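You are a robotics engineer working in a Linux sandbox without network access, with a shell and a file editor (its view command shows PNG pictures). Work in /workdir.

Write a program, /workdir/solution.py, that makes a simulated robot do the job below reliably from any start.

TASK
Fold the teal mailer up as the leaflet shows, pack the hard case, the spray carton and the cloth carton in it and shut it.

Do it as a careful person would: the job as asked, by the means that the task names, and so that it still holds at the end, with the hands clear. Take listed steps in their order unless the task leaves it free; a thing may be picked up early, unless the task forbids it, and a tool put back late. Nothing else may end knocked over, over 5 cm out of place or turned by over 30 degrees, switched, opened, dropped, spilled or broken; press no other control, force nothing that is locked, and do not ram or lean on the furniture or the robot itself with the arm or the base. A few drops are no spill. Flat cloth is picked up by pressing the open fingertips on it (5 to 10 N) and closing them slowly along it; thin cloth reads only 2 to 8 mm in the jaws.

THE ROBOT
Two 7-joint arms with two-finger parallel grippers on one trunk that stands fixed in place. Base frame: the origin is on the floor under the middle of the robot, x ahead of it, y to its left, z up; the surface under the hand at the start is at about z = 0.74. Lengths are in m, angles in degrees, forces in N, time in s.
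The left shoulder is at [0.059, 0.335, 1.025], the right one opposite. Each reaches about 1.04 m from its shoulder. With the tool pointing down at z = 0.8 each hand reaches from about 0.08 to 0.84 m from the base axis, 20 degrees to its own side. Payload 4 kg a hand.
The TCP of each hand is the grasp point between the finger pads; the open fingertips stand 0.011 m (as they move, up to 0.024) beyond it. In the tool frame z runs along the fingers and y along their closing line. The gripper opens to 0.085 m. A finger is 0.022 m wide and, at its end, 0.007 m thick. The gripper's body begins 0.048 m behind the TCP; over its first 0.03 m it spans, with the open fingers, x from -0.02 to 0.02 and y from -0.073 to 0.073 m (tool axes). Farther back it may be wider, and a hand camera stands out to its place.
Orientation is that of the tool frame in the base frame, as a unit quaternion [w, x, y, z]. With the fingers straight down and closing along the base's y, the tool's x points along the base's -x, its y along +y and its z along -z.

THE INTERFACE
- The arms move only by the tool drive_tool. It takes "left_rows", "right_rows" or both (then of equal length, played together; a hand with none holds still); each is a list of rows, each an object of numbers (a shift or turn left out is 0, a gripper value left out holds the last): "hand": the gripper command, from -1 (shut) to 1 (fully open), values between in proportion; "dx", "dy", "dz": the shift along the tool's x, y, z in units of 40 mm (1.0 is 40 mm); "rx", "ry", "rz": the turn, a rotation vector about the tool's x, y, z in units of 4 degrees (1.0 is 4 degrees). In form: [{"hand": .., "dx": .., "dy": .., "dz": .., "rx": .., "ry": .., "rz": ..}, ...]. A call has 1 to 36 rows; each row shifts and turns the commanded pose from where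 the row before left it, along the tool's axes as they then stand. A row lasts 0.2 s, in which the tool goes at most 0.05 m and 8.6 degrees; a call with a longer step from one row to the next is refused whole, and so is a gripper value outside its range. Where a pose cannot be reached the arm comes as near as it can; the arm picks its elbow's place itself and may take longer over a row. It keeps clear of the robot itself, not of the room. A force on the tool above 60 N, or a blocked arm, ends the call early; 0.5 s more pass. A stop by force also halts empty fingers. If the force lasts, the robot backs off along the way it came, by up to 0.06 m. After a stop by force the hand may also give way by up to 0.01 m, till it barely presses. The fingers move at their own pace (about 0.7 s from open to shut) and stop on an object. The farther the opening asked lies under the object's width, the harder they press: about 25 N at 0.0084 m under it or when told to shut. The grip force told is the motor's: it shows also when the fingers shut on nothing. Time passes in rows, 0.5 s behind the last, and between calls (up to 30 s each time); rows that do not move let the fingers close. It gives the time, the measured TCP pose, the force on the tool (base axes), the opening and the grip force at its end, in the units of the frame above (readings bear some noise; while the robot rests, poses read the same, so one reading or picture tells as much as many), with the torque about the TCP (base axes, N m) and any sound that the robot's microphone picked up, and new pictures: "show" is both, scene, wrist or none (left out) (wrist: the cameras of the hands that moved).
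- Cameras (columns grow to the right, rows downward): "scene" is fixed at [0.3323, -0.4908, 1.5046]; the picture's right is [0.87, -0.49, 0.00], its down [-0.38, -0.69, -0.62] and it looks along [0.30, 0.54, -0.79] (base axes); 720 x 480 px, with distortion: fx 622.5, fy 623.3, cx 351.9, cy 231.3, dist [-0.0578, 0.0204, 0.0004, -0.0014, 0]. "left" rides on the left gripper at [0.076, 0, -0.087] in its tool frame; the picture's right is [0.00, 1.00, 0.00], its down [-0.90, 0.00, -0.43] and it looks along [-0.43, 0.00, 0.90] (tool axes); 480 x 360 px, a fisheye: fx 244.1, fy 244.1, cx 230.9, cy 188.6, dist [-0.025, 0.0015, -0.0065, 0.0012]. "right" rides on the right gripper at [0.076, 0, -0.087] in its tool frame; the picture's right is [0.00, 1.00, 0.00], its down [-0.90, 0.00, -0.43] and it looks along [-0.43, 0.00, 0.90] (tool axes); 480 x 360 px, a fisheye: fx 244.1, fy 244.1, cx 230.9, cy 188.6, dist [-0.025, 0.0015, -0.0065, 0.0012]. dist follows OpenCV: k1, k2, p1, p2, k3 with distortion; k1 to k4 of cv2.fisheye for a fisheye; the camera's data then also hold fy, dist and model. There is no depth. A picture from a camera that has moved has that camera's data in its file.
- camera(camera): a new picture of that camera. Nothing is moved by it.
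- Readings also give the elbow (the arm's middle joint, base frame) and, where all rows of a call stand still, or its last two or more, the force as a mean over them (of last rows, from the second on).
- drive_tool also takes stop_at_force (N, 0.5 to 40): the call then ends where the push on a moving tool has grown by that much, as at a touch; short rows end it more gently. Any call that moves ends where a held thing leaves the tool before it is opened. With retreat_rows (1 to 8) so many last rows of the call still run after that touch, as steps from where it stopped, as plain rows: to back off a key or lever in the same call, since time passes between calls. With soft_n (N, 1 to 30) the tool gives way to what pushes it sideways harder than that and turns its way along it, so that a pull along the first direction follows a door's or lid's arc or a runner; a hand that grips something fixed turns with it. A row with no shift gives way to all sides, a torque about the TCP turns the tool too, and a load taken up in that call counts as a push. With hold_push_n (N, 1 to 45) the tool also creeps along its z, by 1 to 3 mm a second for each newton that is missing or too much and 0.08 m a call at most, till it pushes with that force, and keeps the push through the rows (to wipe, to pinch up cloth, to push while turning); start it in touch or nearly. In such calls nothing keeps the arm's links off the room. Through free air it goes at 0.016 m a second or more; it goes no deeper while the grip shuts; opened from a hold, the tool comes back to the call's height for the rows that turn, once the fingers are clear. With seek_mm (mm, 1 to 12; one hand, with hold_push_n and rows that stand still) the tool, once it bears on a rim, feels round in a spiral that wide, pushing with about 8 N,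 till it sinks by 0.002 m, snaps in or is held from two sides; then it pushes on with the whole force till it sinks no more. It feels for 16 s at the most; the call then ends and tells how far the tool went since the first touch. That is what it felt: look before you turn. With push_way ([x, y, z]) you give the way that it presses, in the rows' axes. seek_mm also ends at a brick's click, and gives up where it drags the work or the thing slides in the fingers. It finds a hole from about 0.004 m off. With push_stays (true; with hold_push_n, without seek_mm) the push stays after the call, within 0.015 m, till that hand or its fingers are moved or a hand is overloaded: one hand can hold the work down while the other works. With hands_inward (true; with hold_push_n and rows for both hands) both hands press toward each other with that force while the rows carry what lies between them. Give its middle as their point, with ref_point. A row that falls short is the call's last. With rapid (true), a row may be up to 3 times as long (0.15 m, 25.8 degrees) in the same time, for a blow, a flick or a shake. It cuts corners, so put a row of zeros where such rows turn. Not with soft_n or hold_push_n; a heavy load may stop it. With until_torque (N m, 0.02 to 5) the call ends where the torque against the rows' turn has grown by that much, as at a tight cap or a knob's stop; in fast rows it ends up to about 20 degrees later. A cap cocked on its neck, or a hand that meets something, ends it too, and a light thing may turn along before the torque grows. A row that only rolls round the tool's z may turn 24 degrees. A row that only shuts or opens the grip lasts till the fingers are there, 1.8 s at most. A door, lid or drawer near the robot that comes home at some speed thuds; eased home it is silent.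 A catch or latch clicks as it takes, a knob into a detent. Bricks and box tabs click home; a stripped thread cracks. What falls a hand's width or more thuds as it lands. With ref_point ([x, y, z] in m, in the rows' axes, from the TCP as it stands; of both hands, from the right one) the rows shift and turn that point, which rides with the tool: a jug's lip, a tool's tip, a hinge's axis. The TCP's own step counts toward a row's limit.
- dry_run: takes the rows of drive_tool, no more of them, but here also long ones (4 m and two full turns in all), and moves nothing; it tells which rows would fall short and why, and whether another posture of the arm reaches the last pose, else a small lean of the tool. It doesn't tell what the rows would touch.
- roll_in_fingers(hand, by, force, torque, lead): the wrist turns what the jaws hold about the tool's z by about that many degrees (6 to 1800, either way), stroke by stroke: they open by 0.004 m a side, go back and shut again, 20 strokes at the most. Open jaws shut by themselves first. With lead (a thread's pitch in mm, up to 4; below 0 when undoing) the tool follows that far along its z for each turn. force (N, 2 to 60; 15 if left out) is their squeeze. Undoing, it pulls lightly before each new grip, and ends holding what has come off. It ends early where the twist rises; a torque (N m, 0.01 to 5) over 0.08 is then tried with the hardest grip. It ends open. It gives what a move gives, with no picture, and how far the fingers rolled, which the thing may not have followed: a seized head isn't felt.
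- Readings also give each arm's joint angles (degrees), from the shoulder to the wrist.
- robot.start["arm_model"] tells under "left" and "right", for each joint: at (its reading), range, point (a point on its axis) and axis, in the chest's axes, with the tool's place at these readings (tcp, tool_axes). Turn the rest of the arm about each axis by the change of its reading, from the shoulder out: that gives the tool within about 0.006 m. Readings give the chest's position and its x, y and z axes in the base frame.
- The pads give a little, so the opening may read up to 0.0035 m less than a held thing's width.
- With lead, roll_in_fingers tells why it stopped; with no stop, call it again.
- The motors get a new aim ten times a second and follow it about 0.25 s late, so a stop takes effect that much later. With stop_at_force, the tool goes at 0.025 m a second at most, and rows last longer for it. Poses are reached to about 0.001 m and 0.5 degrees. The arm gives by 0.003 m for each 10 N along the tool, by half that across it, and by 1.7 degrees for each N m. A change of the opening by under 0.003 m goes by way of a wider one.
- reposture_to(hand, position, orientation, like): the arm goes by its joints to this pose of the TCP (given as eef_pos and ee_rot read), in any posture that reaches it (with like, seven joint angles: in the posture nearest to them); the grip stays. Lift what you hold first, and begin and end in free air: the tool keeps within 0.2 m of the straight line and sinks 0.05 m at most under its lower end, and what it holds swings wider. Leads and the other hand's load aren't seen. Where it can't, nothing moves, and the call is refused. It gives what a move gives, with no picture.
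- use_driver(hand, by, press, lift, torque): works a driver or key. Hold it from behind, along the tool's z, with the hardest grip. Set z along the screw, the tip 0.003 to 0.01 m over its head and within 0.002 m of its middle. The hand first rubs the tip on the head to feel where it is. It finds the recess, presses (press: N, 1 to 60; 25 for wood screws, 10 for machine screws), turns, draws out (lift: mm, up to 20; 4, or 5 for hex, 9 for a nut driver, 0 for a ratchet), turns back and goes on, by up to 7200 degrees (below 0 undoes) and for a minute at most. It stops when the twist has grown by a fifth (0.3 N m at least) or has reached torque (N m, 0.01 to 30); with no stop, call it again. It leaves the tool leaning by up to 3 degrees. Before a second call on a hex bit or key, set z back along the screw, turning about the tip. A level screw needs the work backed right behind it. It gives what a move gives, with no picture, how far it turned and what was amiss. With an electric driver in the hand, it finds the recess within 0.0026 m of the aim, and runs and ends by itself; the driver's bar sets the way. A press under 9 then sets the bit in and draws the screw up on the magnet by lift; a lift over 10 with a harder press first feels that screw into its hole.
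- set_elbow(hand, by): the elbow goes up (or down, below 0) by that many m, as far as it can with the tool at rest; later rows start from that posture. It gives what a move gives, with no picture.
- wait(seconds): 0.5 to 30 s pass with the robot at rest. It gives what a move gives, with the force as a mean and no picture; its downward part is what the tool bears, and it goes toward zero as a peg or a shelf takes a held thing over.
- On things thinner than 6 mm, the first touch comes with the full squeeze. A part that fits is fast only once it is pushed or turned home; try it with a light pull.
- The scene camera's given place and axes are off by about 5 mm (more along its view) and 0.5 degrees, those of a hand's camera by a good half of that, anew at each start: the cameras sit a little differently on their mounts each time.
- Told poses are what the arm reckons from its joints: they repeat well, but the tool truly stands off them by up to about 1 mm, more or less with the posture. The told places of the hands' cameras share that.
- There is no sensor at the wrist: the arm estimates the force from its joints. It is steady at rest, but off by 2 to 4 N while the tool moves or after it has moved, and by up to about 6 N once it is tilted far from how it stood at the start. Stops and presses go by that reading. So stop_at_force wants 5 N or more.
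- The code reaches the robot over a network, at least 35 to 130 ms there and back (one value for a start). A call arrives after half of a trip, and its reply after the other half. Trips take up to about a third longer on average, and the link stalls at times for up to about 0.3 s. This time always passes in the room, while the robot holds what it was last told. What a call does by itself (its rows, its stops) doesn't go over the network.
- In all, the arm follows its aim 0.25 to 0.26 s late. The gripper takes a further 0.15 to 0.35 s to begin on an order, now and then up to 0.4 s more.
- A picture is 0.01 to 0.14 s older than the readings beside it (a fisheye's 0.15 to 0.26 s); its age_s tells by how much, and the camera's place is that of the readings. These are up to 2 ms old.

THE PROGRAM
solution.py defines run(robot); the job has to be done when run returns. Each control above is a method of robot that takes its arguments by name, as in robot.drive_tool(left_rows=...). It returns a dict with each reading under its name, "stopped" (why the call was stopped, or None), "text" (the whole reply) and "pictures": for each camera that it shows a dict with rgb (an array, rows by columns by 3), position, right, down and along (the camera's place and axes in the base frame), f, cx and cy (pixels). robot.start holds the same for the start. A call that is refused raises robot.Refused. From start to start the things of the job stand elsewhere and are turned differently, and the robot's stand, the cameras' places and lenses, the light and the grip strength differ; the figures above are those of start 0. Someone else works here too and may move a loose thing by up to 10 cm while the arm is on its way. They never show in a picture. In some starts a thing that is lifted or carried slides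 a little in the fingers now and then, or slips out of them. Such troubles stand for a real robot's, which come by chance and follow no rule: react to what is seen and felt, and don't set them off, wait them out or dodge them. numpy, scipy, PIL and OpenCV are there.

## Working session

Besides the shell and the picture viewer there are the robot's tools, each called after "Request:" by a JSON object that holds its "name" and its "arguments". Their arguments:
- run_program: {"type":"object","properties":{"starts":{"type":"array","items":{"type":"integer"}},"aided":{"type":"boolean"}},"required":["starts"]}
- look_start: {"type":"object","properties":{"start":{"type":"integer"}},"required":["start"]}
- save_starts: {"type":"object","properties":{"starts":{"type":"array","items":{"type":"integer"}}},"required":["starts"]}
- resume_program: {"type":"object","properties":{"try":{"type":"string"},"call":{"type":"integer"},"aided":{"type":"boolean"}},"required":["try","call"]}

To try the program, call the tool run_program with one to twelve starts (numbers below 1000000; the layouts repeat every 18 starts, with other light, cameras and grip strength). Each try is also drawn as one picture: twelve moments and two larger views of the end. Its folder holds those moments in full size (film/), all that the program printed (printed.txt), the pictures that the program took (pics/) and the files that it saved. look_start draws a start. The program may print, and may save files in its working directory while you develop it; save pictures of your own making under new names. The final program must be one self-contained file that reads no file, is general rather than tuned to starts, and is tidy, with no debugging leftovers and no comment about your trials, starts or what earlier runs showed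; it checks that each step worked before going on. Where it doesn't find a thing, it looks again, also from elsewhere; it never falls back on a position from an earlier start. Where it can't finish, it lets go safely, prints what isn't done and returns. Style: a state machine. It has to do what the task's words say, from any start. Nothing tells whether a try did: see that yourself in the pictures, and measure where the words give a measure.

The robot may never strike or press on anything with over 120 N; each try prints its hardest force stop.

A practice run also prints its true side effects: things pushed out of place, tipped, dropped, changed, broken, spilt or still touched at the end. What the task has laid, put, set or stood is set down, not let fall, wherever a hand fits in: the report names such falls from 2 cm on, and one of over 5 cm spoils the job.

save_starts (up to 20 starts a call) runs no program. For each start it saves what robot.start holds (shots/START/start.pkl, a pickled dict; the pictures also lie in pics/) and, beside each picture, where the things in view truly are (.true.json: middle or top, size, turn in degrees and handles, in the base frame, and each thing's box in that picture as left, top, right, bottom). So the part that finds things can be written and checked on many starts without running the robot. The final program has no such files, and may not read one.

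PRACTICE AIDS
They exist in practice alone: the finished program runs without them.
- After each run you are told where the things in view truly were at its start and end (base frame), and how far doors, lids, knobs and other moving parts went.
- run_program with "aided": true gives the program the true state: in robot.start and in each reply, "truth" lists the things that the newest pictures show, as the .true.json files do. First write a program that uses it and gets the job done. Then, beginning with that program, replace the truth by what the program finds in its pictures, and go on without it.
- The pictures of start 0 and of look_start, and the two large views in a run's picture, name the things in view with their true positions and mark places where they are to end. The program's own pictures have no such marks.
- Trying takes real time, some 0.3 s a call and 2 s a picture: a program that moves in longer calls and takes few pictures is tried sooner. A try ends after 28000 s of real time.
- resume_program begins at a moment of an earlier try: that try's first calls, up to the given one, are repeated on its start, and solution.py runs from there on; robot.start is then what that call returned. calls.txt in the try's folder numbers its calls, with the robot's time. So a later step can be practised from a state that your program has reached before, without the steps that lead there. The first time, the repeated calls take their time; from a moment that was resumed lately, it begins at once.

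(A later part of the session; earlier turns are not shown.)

```bash
cd /workdir && cat src/p4_states.py
```

```text
# ---------------------------------------------------------------- the states

# Where these folds may be when a step has gone wrong.
WALL_FOLDS = {"back wall": (0, 120), "front wall": (0, 95)}
LID_FOLDS = {"lid": (-40, 70), "tuck flap": (20, 100)}


class Job(Packer):
    """Each state does its step, looks, and tells whether the step is done."""

    def survey(self, attempt):
        """Finds the table's edges and all the things, and how the cameras sit on the hands."""
        self.mounts = {hand: np.zeros(6) for hand in HANDS}
        views = self.overview(attempt)
        self.find_table(views)
        shape, quality = fit(views + self.tour(500, 50, [FROM_CORNER, FROM_FRONT, FROM_ABOVE]), find_blank(views),
                             ROUGH, mounts=list(self.mounts.values()))
        self.shape.update(shape)
        self.find_table(views)  # more exactly, now that the cameras' mounts are known
        print("survey q%.2f E%g M%g" % (quality, self.edge, self.middle))  #D
        if quality < 0.7 or not self.spot_items(views):
            return False
        self.map_room(views)
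        return True

    def align(self, attempt):
        """Sets aside what lies in the way and slides the blank, a quarter turn at a time, to the table's edge."""
        if attempt:
            views = self.overview(attempt - 1)
            self.shape.update(fit(views, find_blank(views), ROUGH)[0])
            self.spot_items(views)
        self.area = self.work_area()
        for name in sorted(ITEMS, key=lambda name: -abs(self.items[name][1] - self.middle)):
            if (footprint(name, self.items[name]) & self.area).any():
                self.park(name)
        route = self.route()
        turned = np.abs(route[:, 2] - route[0, 2])
        stroke = route[turned <= turned[-1] / np.ceil(turned[-1] / 95 + 1e-6) + 2]
        if not self.slide(stroke) or len(stroke) < len(route):
            return False
        self.look()
        return np.all(np.abs(wrap(self.pose - route[-1])) < (6, 15, 2))

    def lift_back(self, attempt):
        if attempt and self.shape["back wall"] < 10 and not self.align(attempt):
            return False
        self.raise_back()
        self.look({"back wall": (0, 100)})
        return self.shape["back wall"] > 30

    def lift_front(self, attempt):
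        """Raises the front wall and takes the mailer by it away from the table's edge."""
        if self.shape["front wall"] < 25:
            self.raise_front()
            self.holder, self.shape["front wall"] = "right", 90.0
        else:
            self.grip_front("right")
        self.carry(min(495, self.edge + 190), self.middle - 72)
        self.release_front(53)
        self.look({"front wall": (0, 95)})
        return self.shape["front wall"] > 25

    def stand_back(self, attempt):
        self.set_back()
        self.shape.update({"left back ear": -44.0, "right back ear": -44.0})
        self.look({"back wall": (30, 120)})
        return self.shape["back wall"] > 78

    def hold(self, hand, x, y):
        """Has that hand hold the mailer by its front wall at this place."""
        if self.holder != hand or np.hypot(*(self.pose[:2] - (x, y))) > 12:
            if self.holder != hand:
                self.grip_front(hand)
            self.carry(x, y)
            self.look()

    def ears(self, attempt, hand):
        self.hold(OTHER[hand], 505, self.middle - 55 + 30 * SIDE[hand])
        sweeps = {hand + " back ear": (1, -70, 163), hand + " front ear": (-1, -20, 159)}
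        for name, (end, first, last) in sweeps.items():
            if self.shape[name] < 70:
                self.fold_flap(hand, end, 100, 28, 32, first, last)
                self.shape[name] = 90.0
        self.look(dict.fromkeys(sweeps, (-40, 100)))
        return all(self.shape[name] > 70 for name in sweeps)

    def side(self, attempt, hand):
        outer, top, inner = (hand + name for name in (" outer wall", " wall top", " inner wall"))
        self.hold(OTHER[hand], 505, self.middle - 65 + 40 * SIDE[hand])
        if self.shape[outer] < 20:
            self.raise_side(hand)
            self.look({outer: (0, 70)})
            if self.shape[outer] < 20:
                return False
        rolled = self.shape[top] + self.shape[inner] > 40
        self.square_back(hand, 91 if rolled else 89.5)
        clicked = self.latch(hand, self.cradle_side(hand) if rolled else self.roll_side(hand))
        self.shape.update({outer: 90.0, top: 90.0, inner: 90.0} if clicked else {outer: 50.0, top: 50.0, inner: 50.0})
        self.look({outer: (20, 70)} if clicked else {outer: (20, 95), inner: (-50, 135)})
        return self.shape[outer] > 77 and self.shape[top] + self.shape[inner] > 150

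    def wing(self, attempt, hand):
        name = hand + " lid wing"
        self.hold(OTHER[hand], *((505, self.middle - 105) if hand == "left" else self.packing_place))
        self.fold_flap(hand, 1, 92.2, 122, 36, -30, 167 + 3 * attempt)
        self.shape[name] = 93.0
        self.look({name: (0, 110)})
        return self.shape[name] > 85

    def tuck(self, attempt):
        self.hold("left", *self.pose[:2])
        self.crease_lid()
        self.release_front(90)
        self.shape.update({"lid": -29.0, "tuck flap": 63.0})
        self.look({"lid": (-50, 30), "tuck flap": (0, 90)})
        return self.shape["lid"] < -12 and self.shape["tuck flap"] > 35

    def move_box(self, hand, x, y):
        self.hold(hand, x, y)
        self.release_front(90)
        self.look()

    def make_way(self, hand, name):
        """Moves what keeps that hand from gripping the thing: another thing or the box."""
        other = self.neighbour(name, ITEMS[name].lengthwise)
        if other:
            self.spot_items(self.overview(0), [name, other])
            self.park(other)
            self.look()
        else:
            self.move_box(hand, *self.packing_place + (0, 90 * SIDE[hand]))

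    def pack(self, attempt, name):
        if self.packed(name) is not None:
            return True
        if not (self.spot_items(self.views, [name]) or self.spot_items(self.overview(attempt), [name])):
            return False
        hand = "left" if self.items[name][1] > self.pose[1] else "right"
        frame, (u, v, w) = self.frame(hand), ITEMS[name].place
        start = frame.local((*self.items[name][:2], TABLE))
        # The way in leads round the box and over its front wall, past the lid's wings.
        via = frame.point([(max(220, start[0]), start[1], 0), (220, -38, 0), (SIDE[hand] * u, -38, 0)])
        aim = self.pick(hand, name, (*self.frame().point((u, v, 0))[:2], self.pose[2]), ITEMS[name].lengthwise, via)
        if aim is None:
            self.make_way(hand, name)
            return False
        if attempt < 4 and not self.unmoved(OTHER[hand]):
            self.release_item(hand)
            raise Setback("the mailer is not where it was")
        if self.put(hand, offset(aim, w * EZ), 85, *via) > 14:
            raise Setback("the %s does not go down into the box" % name)
        self.release_item(hand)
        self.look()
        return self.packed(name) is not None

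    def settle(self, attempt, name):
        """Gets the thing to its place in the box, clear of the other things' places and of the lid's flaps."""
        found = self.packed(name)
        self.tell(name, found)  #D
        if found is None:
            raise Setback("the %s is not seen in the box" % name)
        miss = ITEMS[name].rest - found[:2]
        if np.all(np.abs(miss) < 5 + attempt):
            return True
        hand = "right" if found[0] > 20 else "left"
        self.steady(OTHER[hand])
        if name == CASE and miss[1] >= 5:
            self.push_back(hand)
        else:
            self.drag(hand, name, np.clip(found[:2], (-70, -36), (70, 22)), miss * (1 if name == CASE else 1.7))
        self.unsteady(OTHER[hand])
        self.look()
        return False

    def shut(self, attempt):
        if np.any(np.abs(self.pose - (*self.packing_place, -90)) > (40, 40, 12)):
            self.move_box("right", *self.packing_place)
        self.steady("left")
        if 25 <= self.shape["lid"] < 140 - self.shape["tuck flap"]:
            self.reopen_lid()
            self.unsteady("left")
            self.look(LID_FOLDS)
            return False
        self.close_lid()
        self.square_front()
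        self.arms.go("right", *self.lift_off("right", 100))
        self.shape.update({"lid": 90.0, "tuck flap": 90.0, "back wall": 90.0, "front wall": 90.0})
        self.arms.wait(5)
        self.look(LID_FOLDS)
        return self.shape["lid"] > 74


# Each state's step and how often it may be tried, in their order.
STATES = {"finding the things": (Job.survey, 4),
          "laying the blank straight": (Job.align, 8),
          "creasing the back wall": (Job.lift_back, 3),
          "raising the front wall": (Job.lift_front, 4),
          "standing the back wall up": (Job.stand_back, 3),
          "folding the left ears in": (partial(Job.ears, hand="left"), 4),
          "folding the right ears in": (partial(Job.ears, hand="right"), 4),
          "locking the right side": (partial(Job.side, hand="right"), 6),
          "locking the left side": (partial(Job.side, hand="left"), 6),
          "folding the lid's left wing": (partial(Job.wing, hand="left"), 4),
          "folding the lid's right wing": (partial(Job.wing, hand="right"), 4),
          "folding the tuck flap": (Job.tuck, 3),
          "packing the hard case": (partial(Job.pack, name=CASE), 6),
          "making room for the cartons": (partial(Job.settle, name=CASE), 8),
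          "packing the spray carton": (partial(Job.pack, name=SPRAY), 6),
          "settling the spray carton": (partial(Job.settle, name=SPRAY), 8),
          "packing the cloth carton": (partial(Job.pack, name=CLOTH), 6),
          "settling the cloth carton": (partial(Job.settle, name=CLOTH), 8),
          "settling the hard case": (partial(Job.settle, name=CASE), 6),
          "shutting the lid": (Job.shut, 7)}


def let_go(job):
    """Sets down what is carried, where it was picked up, and takes both hands up and clear."""
    arms = job.arms
    if arms.carrying:
        hand, origin = arms.carrying
        arms.go(hand, Aim(gap=origin.gap), PAUSE)
        if arms.measured(hand).gap > origin.gap + 3:
            arms.go(hand, raised(hand, arms.aim[hand]), raised(hand, origin), offset(origin, 70 * EZ))
            job.put(hand, origin, 45)
            job.release_item(hand)
    arms.carrying = job.holder = None
    arms.move({hand: [Aim(gap=min(85.0, arms.measured(hand).gap + 15)), *job.lift_off(hand, 30),
                      raised(hand, arms.aim[hand])._replace(gap=None)] for hand in HANDS})


def run(robot):
    job, states, attempts, upset = Job(robot), list(STATES), Counter(), False
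    job, states = dev(robot, states)  #D
    while states:
        step, limit = STATES[states[0]]
        attempts[states[0]] += 1
        if attempts[states[0]] > PATIENCE + 2 * states[0].startswith(("lay", "mak", "set", "pac")): break  #D
        try:
            if upset or attempts[states[0]] > limit:
                let_go(job)
            if attempts[states[0]] > limit:
                break
            if upset and job.shape["back wall"] > 10:
                job.look(LID_FOLDS if job.shape["tuck flap"] > 30 else WALL_FOLDS, lost=True)
            upset = False
            print("== t%.0f" % job.arms.reply["t"], states[0])  #D
            if step(job, attempts[states[0]] - 1):
                states.pop(0)
        except (Setback, robot.Refused) as trouble:
            print("Trouble while %s: %s" % (states[0], trouble))
            job.note("trouble", "scene")  #D
            upset = True
            if attempts[states[0]] > limit + 1:
                break
    print("Not done: " + "; ".join(states) if states else "The mailer is folded, packed and shut.")
```

```bash
cd /workdir && cat src/p3_moves.py | sed -n 1,420p
```

```text
# ---------------------------------------------------------------- the work place

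GRID = np.stack(np.meshgrid(np.arange(150.0, 950, 5), np.arange(-600.0, 700, 5), [TABLE], indexing="ij"), -1)[:, :, 0]
OVERHANG = 42.0

# Where the hands go to look: u (toward their own sides), v, w and attitude.
OVERVIEW = (230, 0, 320, attitude(180)), (190, -30, 320, attitude(90, 15, -90))
FROM_CORNER = 170, -122, 260, attitude(90, 34, -90)
FROM_FRONT = 140, -200, 250, attitude(90, 24, -90)
FROM_ABOVE = 205, -40, 260, attitude(90, 20, -90)


def footprint(name, pose, margin=0.0):
    return (np.abs(Frame(*pose).local(GRID)) <= np.divide(ITEMS[name].size, 2) + margin).all(-1)


def distance_to(cells):
    return 5 * ndimage.distance_transform_edt(~cells)


class Bench:
    """What is known of the table, the mailer and the things, and the looks that keep it true."""

    def __init__(self, robot):
        self.arms = Arms(robot)
        self.mounts = {hand: np.zeros(6) for hand in HANDS}
        self.shape = dict.fromkeys(PANELS, 0.0)
        self.items, self.views = {}, []
        self.edge = self.middle = self.room = self.area = self.holder = None

    @property
    def pose(self):
        return np.array([self.shape[key] for key in POSE])

    @property
    def packing_place(self):
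        return np.array([max(455, self.edge + 75), min(0, self.middle - 55)])

    def frame(self, hand="right"):
        """The mailer's frame, mirrored so that u points to that hand's side."""
        return Frame(*self.pose, SIDE[hand])

    def snap(self, aims):
        """Takes the hands to these aims and returns what their cameras see there."""
        arms = self.arms
        arms.move({hand: [aim, PAUSE] for hand, aim in aims.items()}, show="wrist")
        for hand in aims:
            arms.resync(hand)
        poses = {hand: arms.measured(hand) for hand in HANDS}
        return [View(hand, arms.reply["pictures"][hand], poses, self.mounts[hand]) for hand in aims]

    def tour(self, x, y, stations):
        """What the free hands' cameras see from these stations round that spot."""
        views = []
        for *uvw, R in stations:
            aims = {hand: Frame(x, y, -90, SIDE[hand]).aim(uvw, R) for hand in HANDS if hand != self.holder}
            for hand, aim in aims.items():
                posture = self.arms.plan(hand, aim)[1]
                if posture:
                    self.arms.change_posture(hand, aim, posture)
            views += self.snap(aims)
        return views

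    def overview(self, attempt):
        """Views of the whole table, from another place at each attempt."""
        shift = (0, 40, -40)[attempt % 3]
        return self.tour(500 + shift, 50 - abs(shift), OVERVIEW)

    def look(self, sought=(), lost=False):
        """Looks at the mailer with the free hands and brings its shape up to date."""
        x, y = np.clip(self.pose[:2], [450, self.middle - 120], [560, self.middle + 30])
        self.views = self.tour(x, y, [FROM_CORNER] if self.holder else [FROM_FRONT, FROM_ABOVE])
        shape, quality = find_shape(self.views, self.shape, dict(sought), lost)
        shape, quality = self.compare(shape, quality, dict(sought), lost)  #D
        if quality < 0.4:
            raise Setback("the mailer does not look as it should")
        self.shape = shape

    def unmoved(self, *hands):
        """Whether these hands' cameras see the mailer where it was."""
        shape, quality = fit(self.snap(dict.fromkeys(hands, PAUSE)), self.shape, NEAR)
        print("unmoved q%.2f" % quality, np.round([shape[k] - self.shape[k] for k in POSE], 1))  #D
        return quality > 0.35 and np.all(np.abs([shape[key] for key in POSE] - self.pose) < (6, 6, 3))

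    def spot_items(self, views, names=ITEMS):
        """Notes where on the table these things are seen. Tells whether all of them are."""
        found = {name: find_item(views, name, (self.edge, self.edge + 450), (self.middle - 500, self.middle + 440))
                 for name in names}
        self.items.update({name: pose for name, pose in found.items() if pose is not None})
        return all(pose is not None for pose in found.values())

    def packed(self, name):
        """The thing's u, v and turn in the box at the last look, if it is seen there."""
        x, y, yaw = self.pose
        pose = find_item(self.views[-2:], name, (x - 45, x + 46), (y - 78, y + 79), in_box=True)
        if pose is None:
            return None
        self.items[name] = pose
        return np.array([*self.frame().local((*pose[:2], TABLE))[:2], wrap(pose[2] - yaw, 180)])

    def find_table(self, views):
        self.edge = find_edge(views, np.arange(150, 550), np.arange(-400, 450, 5), 0) + 1.5
        left_edge = find_edge(views, self.edge + np.arange(10, 450, 5), np.arange(400, 700), 1)
        self.middle, self.arms.wall = left_edge - 439, left_edge + 20

    def map_room(self, views):
        """Notes how far each spot of the table is from whatever is no part of the job."""
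        x, y = GRID[..., 0], GRID[..., 1]
        bare, _ = plan_view(views, lambda view: np.maximum(view.bare, view.tint[MAILER]), x[:, 0], y[0], 0)
        free = np.any([bare > 0.5, x < self.edge + 10, *(footprint(*item, 25) for item in self.items.items())], 0)
        self.room = distance_to(ndimage.binary_opening(~free, np.ones((3, 3))) | (y > self.middle + 415))

    def route(self):
        """Poses that take the flat blank to the table's edge, turning it where there is room for that."""
        here = self.pose
        poses = [here, (self.edge + 119 - OVERHANG, self.middle, here[2] + wrap(-90 - here[2]))]
        if abs(poses[1][2] - here[2]) > 8:
            x, y = np.clip(470, self.edge + 130, self.edge + 205), self.middle - 20
            yaws = here[2], *span(here[2], poses[1][2], 4)
            poses[1:1] = [(x + 42 * sin(yaw), y - 42 * cos(yaw), yaw) for yaw in yaws]
        return np.array(poses)

    def work_area(self):
        """The cells that the blank will sweep, those that the folding needs, and those near the open lid."""
        route, x, y = self.route(), GRID[..., 0], GRID[..., 1] - self.middle
        poses = [pose for a, b in zip(route, route[1:])
                 for pose in np.linspace(a, b, 2 + int(np.linalg.norm(b - a) / 12))]
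        swept = np.any([panel_at(Frame(*pose).local(GRID)) >= 0 for pose in poses], 0)
        folding = (y < 245) & ((x < 600) & (y > -332) | (np.abs(x - 505) < 25) & (y > -375))
        lid = (np.abs(GRID[..., :2] - self.packing_place) < (115, 92)).all(-1)
        return (distance_to(swept) < 14) | folding | (distance_to(lid) < 85)

    def parking(self, hand, name):
        """The nearest place for the thing outside the work area, with room for the fingers round it."""
        yaw = 0 if ITEMS[name].lengthwise else 90
        extent = np.abs(turn(EZ, yaw) @ ITEMS[name].size)[:2] + 24
        taken = np.any([self.area, GRID[..., 0] < self.edge + 5,
                        *(footprint(other, pose, 22) for other, pose in self.items.items() if other != name)], 0)
        reach = np.linalg.norm((GRID - shoulder(hand))[..., :2], axis=-1)
        free = GRID[~ndimage.maximum_filter(taken, (extent / 5).astype(int)) & (self.room > 62)
                    & (reach > 275) & (reach < 660) & (GRID[..., 0] < self.edge + 360)][:, :2]
        if not len(free):
            raise Setback("there is no free place for the " + name)
        return np.r_[free[np.argmin(np.linalg.norm(free - self.items[name][:2], axis=1))], yaw]

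    def neighbour(self, name, lengthwise):
        """The other thing, if any, that lies where the fingers would come down to grip this one that way."""
        length, width, _ = ITEMS[name].size
        fingers = footprint(name, self.items[name], (21, 14 - width / 2, 0) if lengthwise else (14 - length / 2, 21, 0))
        return next((other for other, pose in self.items.items()
                     if other != name and (footprint(other, pose) & fingers).any()), None)


# ---------------------------------------------------------------- folding

TIP_CORNERS = np.array([(x, s * y, z) for x in (-11, 11) for s in (-1, 1) for y, z in ((7, 0), (15, -8))], float)


def on_face(frame, spot, outward, R, pace=SLOW):
    """The aim at which the shut fingers' foremost corner touches a face at that spot."""
    corners = TIP_CORNERS @ R.T
    return frame.aim(np.asarray(spot) - corners[np.argmin(corners @ outward)], R, pace=pace)


def wall_face(end, angle, u, r):
    """A spot on the outside of the front (end -1) or back (end 1) wall, and the outward direction there."""
    outward = np.array([0, end * sin(angle), -cos(angle)])
    return np.array([u, end * (56.5 + r * cos(angle)), 1.5 + r * sin(angle)]) + 1.5 * outward, outward


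def side_spot(angle, r=130.0):
    """A spot r from the floor on the outside of the side, with the outer wall at this angle."""
    return np.array([103.2, 0, 1.5]) + turn(EY, -angle) @ [r, 0, -1.5]


def lid_spot(angle, r, off=0.0):
    """A spot r from the lid's crease and `off` outside its middle plane, with the lid folded by this angle."""
    return np.array([0, 56.5 - r * sin(angle) + off * cos(angle), 64.5 + r * cos(angle) + off * sin(angle)])


def flap_spot(lid, angle, r, off=0.0):
    """The like on the tuck flap."""
    return lid_spot(lid, 109.6) + lid_spot(lid + angle, r, off) - lid_spot(0, 0)


class Folder(Bench):
    """The moves that fold the mailer."""

    def cage(self, route):
        """For each hand, the inside corner of the blank and the attitude that suit this route best."""
        def best(hand, sign):
            options = []
            for camera in range(0, 360, 90):
                R = attitude(camera)
                corner = sign * ([153.8, 57.9, 0] + np.abs(R @ [11, 7.5, 0]))
                aims = [Frame(*pose).aim(corner, R) for pose in (*route[::6], route[-1])]
                cost, posture = self.arms.plan(hand, *aims)
                backward, overhang = np.max([(-aim.R[0, 0], self.edge - aim.p[0]) for aim in aims], axis=0)
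                options.append((cost + 30 * bool(posture) + 20 * backward + max(0, overhang), corner, R))
            return min(options, key=lambda option: option[0])
        middle, pairs = (route[0, 2] + route[-1, 2]) / 2, []
        for sign in np.array([[1, 1, 0], [1, -1, 0]]):
            leftward = sin(middle + bearing(sign * [158, 69, 0]))
            if abs(leftward) > 0.38:
                grips = {hand: best(hand, -SIDE[hand] * np.sign(leftward) * sign) for hand in HANDS}
                pairs.append((sum(grip[0] for grip in grips.values()) - 400 * abs(leftward), grips))
        return {hand: grip[1:] for hand, grip in min(pairs, key=lambda pair: pair[0])[1].items()}

    def slide(self, route):
        """Cages the flat blank by two opposite inside corners and takes it through these poses.

        Tells whether the blank still lay where the route begins.
        """
        def on_table(pose, spot, R, pace):
            # A fingertip that does not bear on the table climbs on to the card.
            aim = Frame(*pose).aim(spot, R)
            return offset(aim, np.interp(aim.p[0] - self.edge, [-2, 8], [0, -2.5]) * EZ, pace)
        paths = {}
        for hand, (corner, R) in self.cage(route).items():
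            beside = corner + np.sign(corner) * [10, 12, 0]
            # The last turn is made the way that takes up the cage's slack.
            poses = [*route[1:-1], *(route[-1] + angle * np.sign(corner[0] * corner[1]) * EZ for angle in (5, -0.5))]
            carry = [on_table(pose, corner, R, SLOW) for pose in poses]
            down, up = on_table(route[0], beside, R, CREEP), on_table(route[-1], beside, R, CREEP)
            paths[hand] = [offset(down, 15 * EZ), down, PAUSE, on_table(route[0], corner, R, CREEP), *carry,
                           PAUSE, PAUSE, up, offset(up, 130 * EZ)]
            self.arms.repose(hand, offset(down, 90 * EZ), *carry[::6], carry[-1])
        if not self.unmoved(*HANDS):
            return False
        self.arms.move(paths)
        self.shape.update(zip(POSE, (*route[-1, :2], wrap(route[-1, 2]))))
        return True

    def press(self, hand, u, v, lean, gap=0.0, toward=0.0):
        """Aims that pin the card at (u, v), counted toward that hand's side, to the table."""
        frame, R = self.frame(hand), attitude(0, lean, toward)
        return [frame.aim((u, v, w), R, gap, pace, at=(11, 0)) for w, pace in ((70, FAST), (12, BRISK), (-11, CREEP))]

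    def lift_off(self, hand, by=80.0):
        return [self.arms.shifted(hand, 20 * EZ, pace=SLOW), self.arms.shifted(hand, by * EZ)]

    def raise_back(self):
        """Tips the blank over the table's edge to get a finger under the tuck flap, and creases the back wall."""
        arms, left, right = self.arms, self.frame("left"), self.frame("right")
        depth = 0.36 * (self.edge + 109 - self.pose[0]) - 2
        tip = [left.aim((-25, -116, w), attitude(0), pace=pace) for w, pace in ((120, FAST), (10, BRISK), (-depth, 3))]
        hold = self.press("left", 40, -28, 10)

        def under(angle, depth=25.0):
            R = attitude(90 + angle, np.interp(angle, [20, 70], [70, 50]))
            return right.aim(wall_face(1, angle, 85, 197)[0] + R @ [0, 0, depth], R, 85.0, BRISK, at=(0, 42.5))
        beside, sweep = under(18, -20), [under(angle) for angle in span(18, 95, 7)]
        arms.repose("right", offset(beside, 50 * EZ), *sweep[::3])
        arms.repose("left", tip[0], *hold)
        arms.move({"left": tip[1:], "right": [beside]})
        self.note("tipped", "right")  #D
        arms.go("right", under(18))
        arms.go("left", tip[1]._replace(pace=3), *hold)
        self.note("held", "right")  #D
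        arms.go("right", *sweep, *[PAUSE] * 8, *sweep[:2:-1], under(38), under(38, -25))
        self.note("back free", "left")  #D
        arms.go("left", *self.lift_off("left"))

    def set_back(self):
        """Folds the back wall far over, so that it springs back to upright."""
        arms, right = self.arms, self.frame("right")
        lift, push = attitude(180, 45), attitude(180, 20)

        def under(angle, u=67.0):
            spot = wall_face(1, angle, u, 203)[0] + [0, 13 * sin(angle), -18 - 15 * cos(angle)]
            return right.aim(spot, lift, pace=BRISK)

        def over(angle, pace=SLOW):
            return on_face(right, *wall_face(1, angle, -40, 56), push, pace)
        leaning = [on_face(right, *wall_face(1, angle, 67, 195), lift, BRISK) for angle in span(84, 124, 7)]
        hold = self.press("left", 205, 0, 10, 85.0)
        arms.repose("left", offset(hold[0], 60 * EZ), *hold)
        arms.repose("right", offset(under(30, 170), 70 * EZ), under(30, 115), under(84), over(130), over(160))
        arms.move({"left": hold, "right": [under(30, 115), under(30)]})
        arms.go("right", *map(under, span(30, 84, 7)), *leaning)
        arms.go("right", over(128, BRISK), over(143), over(170, 3))
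        arms.wait(6)
        arms.go("right", over(177, 3))
        arms.wait(12)
        self.note("back deep", "left")  #D
        arms.go("right", over(150), over(130), *leaning[::-1], under(80), under(70))
        arms.go("right", arms.shifted("right", right.axes @ [130, 0, 0]))
        arms.go("left", *self.lift_off("left"))

    def front_grip(self, hand, angle, gap, pace=SLOW):
        """The aim at which that hand has the front wall, standing at this angle, between its pads."""
        R = turn(EX, 90 - angle) @ attitude(90 + 90 * SIDE[hand], np.interp(angle, [55, 90], [0, 18]))
        spot, outward = wall_face(-1, angle, 52, 37)
        return self.frame(hand).aim(spot - 1.5 * outward, R, gap, pace)

    def raise_front(self):
        """Lifts the overhanging front wall and keeps hold of it."""
        arms, left, right = self.arms, self.frame("left"), self.frame("right")
        R = attitude(180, 37, -90)

        def under(angle, depth=12.0, below=0.0):
            return right.aim(wall_face(-1, angle, 52, 62.5)[0] + R @ [0, -below, depth], R, 30.0, SLOW, at=(0, -15))
        start = under(0, 12, 5)
        beside = offset(start, right.axes @ [0, -12, 0], BRISK)
        path = [right.aim((52, -135, 70), attitude(180, 15, -90), 30.0), offset(beside, 35 * EZ, BRISK),
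                beside, start, *map(under, span(0, 53, 6)), under(53, 25.5)]
        upright = [self.front_grip("right", angle, 0.0) for angle in span(53, 90, 8)]
        hold = self.press("left", 55, 0, 25, toward=40)
        arms.repose("right", right.aim((110, -125, 150), attitude(180)), *path, *upright)
        arms.repose("left", offset(hold[0], 60 * EZ), *hold)
        arms.go("left", *hold)
        arms.go("right", *path[:3], PAUSE, *path[3:])
        arms.go("right", self.front_grip("right", 53, 0.0, 3), PAUSE, PAUSE)
        self.note("pinched", "right")  #D
        arms.go("left", hold[1]._replace(pace=SLOW), hold[0], left.aim((150, 60, 190), attitude(0)))
        self.check_grip("right")
        arms.go("right", *upright)

    def check_grip(self, hand):
        if not 1.5 < self.arms.measured(hand).gap < 7:
            raise Setback("the %s hand has no hold of the card" % hand)

    def grip_front(self, hand):
        """Pinches the front wall and holds it upright; the other hand lets go of it."""
        arms, frame, other = self.arms, self.frame(hand), self.holder
        angle = 90 if other else min(self.shape["front wall"], 90)
        grasp = self.front_grip(hand, angle, 0.0, CREEP)
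        loose = self.front_grip(hand, min(angle, 81), np.interp(angle, [60, 85], [55, 35]))
        before = offset(loose, frame.axes @ [45, -10, 60] if other else -50 * loose.R[:, 2])
        upright = [self.front_grip(hand, step, 0.0) for step in span(angle, 90, 8)]
        above = frame.aim((120, -95, 150), attitude(90 + 90 * SIDE[hand], 10), loose.gap)
        arms.repose(hand, above, before, grasp, *upright)
        arms.go(hand, before, loose, PAUSE, grasp, *[PAUSE] * 4)
        self.check_grip(hand)
        if other:
            arms.go(other, arms.shifted(other, 6 * EZ), Aim(gap=35.0), *self.lift_off(other, 70),
                    arms.shifted(other, frame.axes @ [-110, 0, 70], 0.0))
        arms.go(hand, *upright, PAUSE)
        self.holder, self.shape["front wall"] = hand, 90.0

    def release_front(self, angle):
        """Eases the front wall out to where it will rest, and lets go of it."""
        hand, self.holder, self.shape["front wall"] = self.holder, None, angle
        loose = self.front_grip(hand, angle, 40.0)
        self.arms.go(hand, *[self.front_grip(hand, step, 0.0) for step in span(90, angle, 8)], Aim(gap=40.0),
                     offset(loose, -40 * loose.R[:, 2], BRISK),
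                     self.frame(hand).aim((170, -45, 190), attitude(90 + 90 * SIDE[hand], 15)))

    def carry(self, x, y):
        """Takes the held mailer to another place and pins it to the table there."""
        arms, hand = self.arms, self.holder
        held = self.frame().local(arms.aim[hand].p)
        self.shape.update(x=x, y=y, yaw=-90.0)
        grip = self.front_grip(hand, 90, 0.0)
        grip = grip._replace(p=np.r_[self.frame().point(held)[:2], grip.p[2]])
        arms.go(hand, Aim(np.r_[arms.aim[hand].p[:2], grip.p[2] + 15], pace=SLOW), offset(grip, 15 * EZ, BRISK))
        self.check_grip(hand)
        arms.go(hand, grip, offset(grip, -6 * EZ, CREEP))

    def fold_flap(self, hand, end, hinge, height, reach, first, last):
        """Pushes a flap with an upright crease round and far over, so that it springs back to square."""
        arms, frame = self.arms, self.frame(hand)

        def behind(angle, out=0.0, up=0.0, pace=SLOW):
            outward, r = np.array([sin(angle), end * cos(angle), 0]), reach + out
            spot = np.array([hinge + r * cos(angle), end * (56.5 - r * sin(angle)), height + up]) + 1.5 * outward
            toward = np.interp(angle, [-40, 0, 150], [25, 0, -45] if end > 0 else [0, 0, 20])
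            return on_face(frame, spot, outward, attitude(toward, 40 if end > 0 else 30, toward), pace)
        above, sweep = behind(first, 8, 50, FAST), [behind(angle) for angle in span(first, last, 18)]
        clear = frame.aim((200, 0, height + 72), attitude(0, 30))
        arms.repose(hand, clear, above, *sweep[::3], sweep[-1])
        arms.go(hand, offset(above, frame.axes @ [70, 0, 0]), above, behind(first), *sweep)
        arms.wait(8)
        self.note("flap held", hand, OTHER[hand])  #D
        arms.go(hand, *map(behind, span(last, 60, 18)), behind(60, 8, 62, BRISK), clear)
        self.note("flap free", hand, OTHER[hand])  #D

    def raise_side(self, hand):
        """Gets a finger under the side's free end and creases the outer wall."""
        arms, frame, holder = self.arms, self.frame(hand), OTHER[hand]

        def under(angle, depth=12.0, pace=SLOW):
            R = attitude(90, 90 - np.clip(angle, 55, 80))
            return frame.aim(side_spot(angle) + R @ [0, 0, depth], R, 30.0, pace, at=(0, 15))
        beside = offset(under(7), frame.axes @ [18, 0, 0], BRISK)
        up = [under(angle) for angle in span(9, 88, 5)]
        back = [*[under(angle, pace=BRISK) for angle in span(88, 35, 10)], under(35, -25, BRISK)]
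        arms.repose(hand, offset(beside, frame.axes @ [-20, 0, 110]), beside, *up, *back)
        arms.go(hand, offset(beside, 40 * EZ, BRISK), beside)
        down = arms.aim[holder]
        arms.go(holder, arms.shifted(holder, 35 * EZ, pace=CREEP))
        arms.go(hand, under(7))
        self.check_grip(holder)
        arms.move({hand: [under(9)], holder: [down._replace(pace=CREEP)]})
        self.check_grip(holder)
        arms.go(hand, *up, *back, offset(back[-1], 30 * EZ))
        self.note("side raised", hand, holder)  #D

    def square_back(self, hand, angle):
        """Brings the back wall up to this angle, by a light push on the lid's wing."""
        frame, R = self.frame(hand), attitude(90, 30)
        path = [frame.aim((u, v, 130), R, 0.0, pace, at=(-11, 0)) for u, v, pace in
                ((200, 100, FAST), (122, 100, BRISK), (122, 72, SLOW), (122, 58 + 128 * cos(angle), 3))]
        self.arms.repose(hand, *path)
        self.arms.go(hand, *path[1:], PAUSE, *path[-2::-1])
        self.note("squared", hand, OTHER[hand])  #D

    def astride(self, hand, gap, w, lean=0, pace=CREEP):
        """The aim with one finger outside the upright side wall, the other inside, and their tips at height w."""
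        R = turn(EY, lean) @ attitude(90, 33, -90)
        return self.frame(hand).aim([104.7 - gap * cos(lean), 3, w], R, gap, pace, at=(-11, -gap / 2))

    def roll_side(self, hand):
        """Aims that stand the side up and roll its inner wall over the ears."""
        frame, R = self.frame(hand), turn(EY, 20) @ attitude(90, 33, -90)

        def at_rim(angle, off=0.0):
            return frame.aim(side_spot(angle) + R @ [0, off, 16], R, 60.0, BRISK, at=(0, -43))
```

```bash
cd /workdir && cat src/p3_moves.py | sed -n 420,680p
```

```text
            return frame.aim(side_spot(angle) + R @ [0, off, 16], R, 60.0, BRISK, at=(0, -43))

        def over(angle):
            spot = [103.2 - 52 * sin(angle), 0, 64.5 + 52 * cos(angle) + 1.5 * sin(angle)]
            return frame.aim(spot, R, 60.0, SLOW, at=(-11, -30 - 9 * cos(angle)))
        return [at_rim(33, 5), *map(at_rim, span(33, 80, 7)), *map(over, [0, *span(0, 90, 12)])]

    def cradle_side(self, hand):
        """Aims that stand a side up again that has been rolled and has sprung open."""
        def under(angle):
            R, gap = turn(EY, 74 - 0.6 * angle) @ attitude(90, 33, -90), np.interp(angle, [60, 90], [85, 60])
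            return self.frame(hand).aim(side_spot(angle, 46), R, gap, SLOW, at=(-11, gap / 2))
        return [under(angle) for angle in span(30, 90, 10)]

    def latch(self, hand, up):
        """After the aims `up`, squeezes the side and eases it till its tabs drop in. Tells whether they clicked."""
        arms, frame, astride = self.arms, self.frame(hand), partial(self.astride, hand)
        down = [astride(52, 55, 15), astride(46, 42, 8), astride(38, 36, 4), astride(32, 22), astride(32, 12)]
        home = astride(10.5, 12)
        away = [Aim(gap=32.0), astride(32, 36, pace=SLOW), astride(32, 74, pace=BRISK),
                frame.aim((190, -40, 130), attitude(90, 10, -90), 32.0)]
        arms.repose(hand, offset(up[0], -60 * up[0].R[:, 2] * [0, 1, 1]), *up, *down, *away, offset(away[-1], 140 * EZ))
        arms.go(hand, *up)
        self.note("up", hand, OTHER[hand])  #D
        arms.go(hand, *down, *[PAUSE] * 8)
        self.note("down", hand)  #D
        clicks = arms.heard.count("click")
        arms.go(hand, astride(22, 12), astride(16, 12), home._replace(gap=5.0), PAUSE,
                *[Aim(gap=gap) for gap in span(5, 13, 1)], PAUSE)
        for depth in (13, 10, 16):
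            self.note("squeezed", hand)  #D
            # The palm bears on the side while the fingers slide its tabs over the slots, then drives them home.
            arms.go(hand, Aim(gap=9.8), PAUSE, arms.shifted(hand, -depth * EZ, pace=3), *[PAUSE] * 3,
                    Aim(gap=6.5), *[PAUSE] * 4, Aim(gap=2.5), *[PAUSE] * 4,
                    Aim(gap=8.6), arms.shifted(hand, -20 * EZ, pace=3), *[PAUSE] * 6)
            self.note("pecked", hand)  #D
            arms.go(hand, home._replace(gap=None), Aim(gap=14.0))
            if arms.heard.count("click") > clicks:
                break
        arms.go(hand, *away)
        return arms.heard.count("click") > clicks

    def crease_lid(self):
        """Takes the tuck flap and bends it forward and the lid back, out of the way for packing."""
        arms, right = self.arms, self.frame("right")

        def grip(share, gap=0.0, pace=SLOW):
            lid, flap = -70 * share, 55 * share
            spot = lid_spot(lid, 109.6) + 24 * np.array([0, -sin(flap), cos(flap)]) + 22 * EX
            return right.aim(spot, turn(EX, flap) @ attitude(180, 14), gap, pace)
        sweep, start = [grip(share) for share in span(0, 1, 0.1)], grip(0, 60.0, BRISK)
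        arms.repose("right", offset(start, right.axes @ [60, 0, 70]), start, *sweep[::3])
        arms.go("right", offset(start, 55 * EZ), start, PAUSE, grip(0, pace=3), *[PAUSE] * 4)
        self.note("tuck pinched", "right")  #D
        arms.go("right", *sweep, *[PAUSE] * 5)
        self.note("tuck bent", "right", "scene")  #D
        loose = grip(0.56, 60.0)
        arms.go("right", *map(grip, span(1, 0.56, 0.1)), Aim(gap=60.0), offset(loose, -55 * loose.R[:, 2], BRISK))
        self.note("tuck free", "right", "scene")  #D
        arms.go("right", right.aim((200, 0, 230), attitude(180)))


# ---------------------------------------------------------------- packing

class Packer(Folder):
    """The moves that carry the things and shut the box."""

    def steady(self, hand):
        """Pins the box by the top of that hand's side wall, clear of the opening."""
        frame, R = self.frame(hand), attitude(0, 25)
        path = [frame.aim((u, -5, w), R, 0.0, pace, at=(-11, 0))
                for u, w, pace in ((150, 150, FAST), (99, 90, BRISK), (99, 76, SLOW), (99, 58, CREEP))]
        self.arms.repose(hand, *path)
        self.arms.go(hand, *path[1:], PAUSE)

    def unsteady(self, hand):
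        self.arms.go(hand, *self.lift_off(hand, 30), self.frame(hand).aim((220, 0, 180), attitude(0, 10)))

    def approach(self, hand, grip):
        """The aims, with open fingers, high over a grip, for a close look before it, and at it."""
        wide = grip._replace(gap=min(85.0, grip.gap + 28))
        hover = offset(wide, [*np.minimum(-45 * grip.R[:2, 0], [45, max(0, self.arms.wall - 100 - grip.p[1])]), 70])
        return raised(hand, hover), hover, wide

    def clearance(self, aims):
        """How near a hand comes to the mailer's standing edges on its way through these aims."""
        rim, least = rim_points(panel_places(self.shape)), np.inf
        for aim in (between(a, b, share) for a, b in zip(aims, aims[1:]) for share in span(0, 1, 0.2)):
            local = (rim[rim[:, 2] > TABLE + 20] - aim.p) @ aim.R
            for part in hand_parts(aim.gap):
                least = np.linalg.norm(local - np.clip(local, part.min(0), part.max(0)), axis=1).min(initial=least)
        return least

    def grips(self, hand, name, place, lengthwise):
        """The aims that grip the thing where it lies and hold it at the place, the ways round that suit best."""
        item = ITEMS[name]
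        width, R = (item.size[0], attitude(90, 12, -90)) if lengthwise else (item.size[1], attitude(0))

        def ways(x, y, yaw):
            return [Frame(x, y, yaw + half).aim((0, 0, item.size[2] - item.depth), R, width, SLOW) for half in (0, 180)]

        def crowding(aim):
            leftmost = (aim.p + np.concatenate(hand_parts(width)) @ aim.R.T)[:, 1].max()
            i, j = ((aim.p + 80 * aim.R[:, 0] - GRID[0, 0])[:2] / 5).astype(int)
            cramped = hand == "right" and self.room[min(i, len(GRID) - 1), j] < 20
            return 20 * max(0, leftmost + 5 - self.arms.wall) + 150 * cramped

        def cost(pair):
            here, there = pair
            return (self.arms.plan(hand, offset(here, 110 * EZ), here, offset(there, 90 * EZ))[0]
                    + crowding(here) + crowding(there) + 0.2 * np.linalg.norm(spin(here.R, there.R))
                    + 10 * max(0, 20 - self.clearance(self.approach(hand, here))))
        return min(((here, there) for here in ways(*self.items[name]) for there in ways(*place)[:2 - lengthwise]),
                   key=cost)

    def pick(self, hand, name, place, lengthwise, via=()):
        """Has a close look at the thing and grips it.

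        Returns the aim that holds it at the place, or None if the mailer or another thing is in the hand's way.
        """
        arms = self.arms
        for _ in range(4):
            here, there = self.grips(hand, name, place, lengthwise)
            high, hover, wide = self.approach(hand, here)
            print("  clearance %.0f" % self.clearance([high, hover, wide]))  #D
            if self.clearance([high, hover, wide]) < 10 or self.neighbour(name, lengthwise):
                arms.go(hand, raised(hand, arms.aim[hand]))
                return None
            arms.repose(hand, high, here, *[there._replace(p=p + 110 * EZ) for p in (*via, there.p)], there)
            x, y, yaw = self.items[name]
            arms.go(hand, hover)
            seen = find_item(self.snap({hand: PAUSE}), name, (x - 120, x + 120), (y - 120, y + 120))
            if seen is None:
                raise Setback("the %s is not where it was" % name)
            self.items[name], twist = seen, wrap(seen[2] - yaw, 180)
            self.tell(name)  #D
            if np.hypot(seen[0] - x, seen[1] - y) < 12 and abs(twist) < 12:
                break
        else:
            raise Setback("the %s does not lie still" % name)
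        here = Aim(here.p + [seen[0] - x, seen[1] - y, 0], turn(EZ, twist) @ here.R, here.gap + 15, CREEP)
        arms.go(hand, offset(here, 60 * EZ), offset(here, 30 * EZ, BRISK))
        if not arms.go(hand, here, stop_at_force=12):
            raise Setback("the fingers met something on their way to the " + name)
        tight = there.gap - 12
        arms.go(hand, Aim(gap=tight), PAUSE)
        if not -8 < arms.measured(hand).gap - there.gap < 3:
            raise Setback("the %s is not in the fingers" % name)
        arms.carrying = hand, here._replace(gap=tight)
        return there._replace(gap=tight)

    def put(self, hand, aim, height, *via):
        """Carries the thing at this height to the aim, turning it from the first point on, and lowers it.

        Returns how far above the aim it came to rest.
        """
        arms = self.arms
        level = arms.carrying[1].p[2] + height
        arms.go(hand, arms.shifted(hand, 10 * EZ, pace=SLOW),
                *[Aim(np.r_[p[:2], level], pace=BRISK) for p in (arms.aim[hand].p, *via[:1])],
                *[aim._replace(p=np.r_[p[:2], level], pace=FAST) for p in (*via[1:], aim.p)])
        arms.go(hand, aim._replace(pace=CREEP), stop_at_force=8)
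        return arms.aim[hand].p[2] - aim.p[2]

    def release_item(self, hand):
        self.arms.carrying = None
        self.arms.go(hand, Aim(gap=self.arms.measured(hand).gap + 4), PAUSE, *self.lift_off(hand, 90))

    def park(self, name):
        """Sets the thing aside. The cloth carton, which can be gripped either way, goes first if it is too near."""
        if self.neighbour(name, False) == CLOTH:
            self.park(CLOTH)
        hand = "left" if self.items[name][1] > self.middle else "right"
        place = self.parking(hand, name)
        aim = self.pick(hand, name, place, ITEMS[name].lengthwise and not self.neighbour(name, True))
        if aim is None or self.put(hand, aim, 45) > 8:
            raise Setback("the %s cannot be set aside" % name)
        self.release_item(hand)
        self.items[name] = place

    def push_back(self, hand):
        """Squares the case up against the back wall, with two fingers."""
        frame, R = self.frame(hand), attitude(90, 3, -90)
        path = [frame.aim((0, v, w), R, 70.0, pace)
                for v, w, pace in ((-45, 110, FAST), (-36, 70, BRISK), (-36, 22, SLOW))]
        push = frame.aim((0, 3, 20), attitude(90, 20, -90), 70.0, CREEP, at=(11, 0))
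        self.arms.repose(hand, *path, push)
        self.arms.go(hand, *path[1:], push, PAUSE)
        self.note("pushed", hand)  #D
        self.arms.go(hand, offset(push, frame.axes @ [0, -6, 5], SLOW), offset(push, frame.axes @ [0, -30, 100], BRISK))

    def drag(self, hand, name, start, by):
        """Drags a thing in the box on from the spot start (u, v), with the fingertips pressed on its top."""
        arms, frame = self.arms, self.frame()
        above = frame.aim((*start, 75), attitude(90 - 90 * SIDE[hand], 8, -90), pace=BRISK)
        clear = offset(above, frame.axes @ [0, -50, 45])
        arms.repose(hand, clear, above)
        arms.go(hand, above)
        arms.go(hand, offset(above, (ITEMS[name].size[2] - 80) * EZ, CREEP), stop_at_force=6)
        self.note("touched", hand)  #D
        end = arms.shifted(hand, frame.axes @ [*by, -4], pace=3)
        arms.go(hand, arms.shifted(hand, -4 * EZ), PAUSE, end, PAUSE, offset(end, 15 * EZ, CREEP),
                offset(end, 60 * EZ, BRISK), clear)

    def close_lid(self):
        """Brings the lid over with one finger, while the other curls the tuck flap in behind the front wall."""
        arms, right = self.arms, self.frame("right")
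        fork = 42.0  # the arm alone does the curling, since moving fingers do not keep springy card steady

        def behind(lid, r, lean, gap=85.0, pace=SLOW, beyond=0.0):
            R = turn(EX, -lean) @ attitude(0, 14)
            return right.aim(lid_spot(lid, r, 1.5) + 10 * EX + beyond * R[:, 2], R, gap, pace, at=(11, -gap / 2))

        def curl(lid, flap, reach):
            slant = np.degrees(np.arcsin(reach * sin(flap) / fork))
            return behind(lid, 111.6 + reach * cos(flap) - fork * cos(slant), 90 - lid - slant, fork, CREEP)

        def follow(*aims):
            arms.go("right", *aims, PAUSE)
            self.note("lid", "right")  #D
            if arms.lag("right") > 5:
                raise Setback("the lid does not go down")
        sweep = [behind(30, 86, 24), behind(40, 86, 34)]
        if self.shape["lid"] < 25:
            hooks = [behind(lid, 109.6, 18, beyond=16) for lid in np.linspace(self.shape["lid"] - 16, 20, 9)]
            sweep[:0] = offset(hooks[0], right.axes @ [0, 10, 0], BRISK), *hooks
        arms.repose("right", offset(sweep[0], 100 * EZ), *sweep[1::2], curl(68, 118, 28))
        follow(Aim(gap=85.0), *sweep, behind(40, 88, 34, 63.0), PAUSE, PAUSE, behind(40, 92, 34, fork), PAUSE, PAUSE)
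        follow(curl(42, 50, 31), curl(44, 70, 33), curl(46, 90, 34), curl(47, 105, 34), curl(48, 120, 33))
        follow(curl(58, 120, 31), curl(68, 118, 28))
        follow(behind(78, 74, 2, fork, CREEP), behind(83, 82, 8, fork, CREEP))
        follow(behind(90, 84, -8, 70.0, CREEP), behind(94, 84, -8, 70.0, 3))

    def reopen_lid(self):
        """Pushes a half-shut lid back by its tuck flap's edge, which also folds that flap again."""
        right = self.frame("right")

        def at_edge(lid, flap, lean):
            R = turn(EX, -lean) @ attitude(0, 14)
            return right.aim(flap_spot(lid, flap, 56.3) + 15 * EX + 24 * R[:, 2], R, pace=SLOW, at=(0, -15.5))
        sweep = [at_edge(*step) for step in np.linspace((self.shape["lid"], self.shape["tuck flap"], 0),
                                                        (-25, 105, 30), 10)]
        before = offset(sweep[0], right.axes @ [0, -20, 0], BRISK)
        self.arms.repose("right", offset(before, 90 * EZ), *sweep[::3])
        self.arms.go("right", before, *sweep)
        self.note("reopened", "right", "scene")  #D
        self.arms.wait(3)
        self.arms.go("right", *sweep[:1:-1], offset(sweep[2], right.axes @ [0, -20, 0], SLOW),
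                     offset(sweep[2], right.axes @ [0, -20, 110]))

    def square_front(self):
        """Pushes the front wall up against the tuck flap, while the other hand holds the lid down."""
        frame, R = self.frame("left"), attitude(0, 30)
        path = [frame.aim((u, v, w), R, 0.0, pace, at=(0, -7)) for u, v, w, pace in
                ((110, -90, 110, FAST), (60, -85, 56, BRISK), (60, -70, 56, SLOW), (60, -57, 56, 3))]
        self.arms.go("right", self.arms.shifted("right", frame.axes @ [0, -3, -6], pace=3))
        self.arms.go("left", *self.lift_off("left", 40), *path)
        self.arms.wait(4)
        self.note("front pushed", "left")  #D
        self.arms.go("left", *path[-2::-1], frame.aim((200, -90, 170), R))
```

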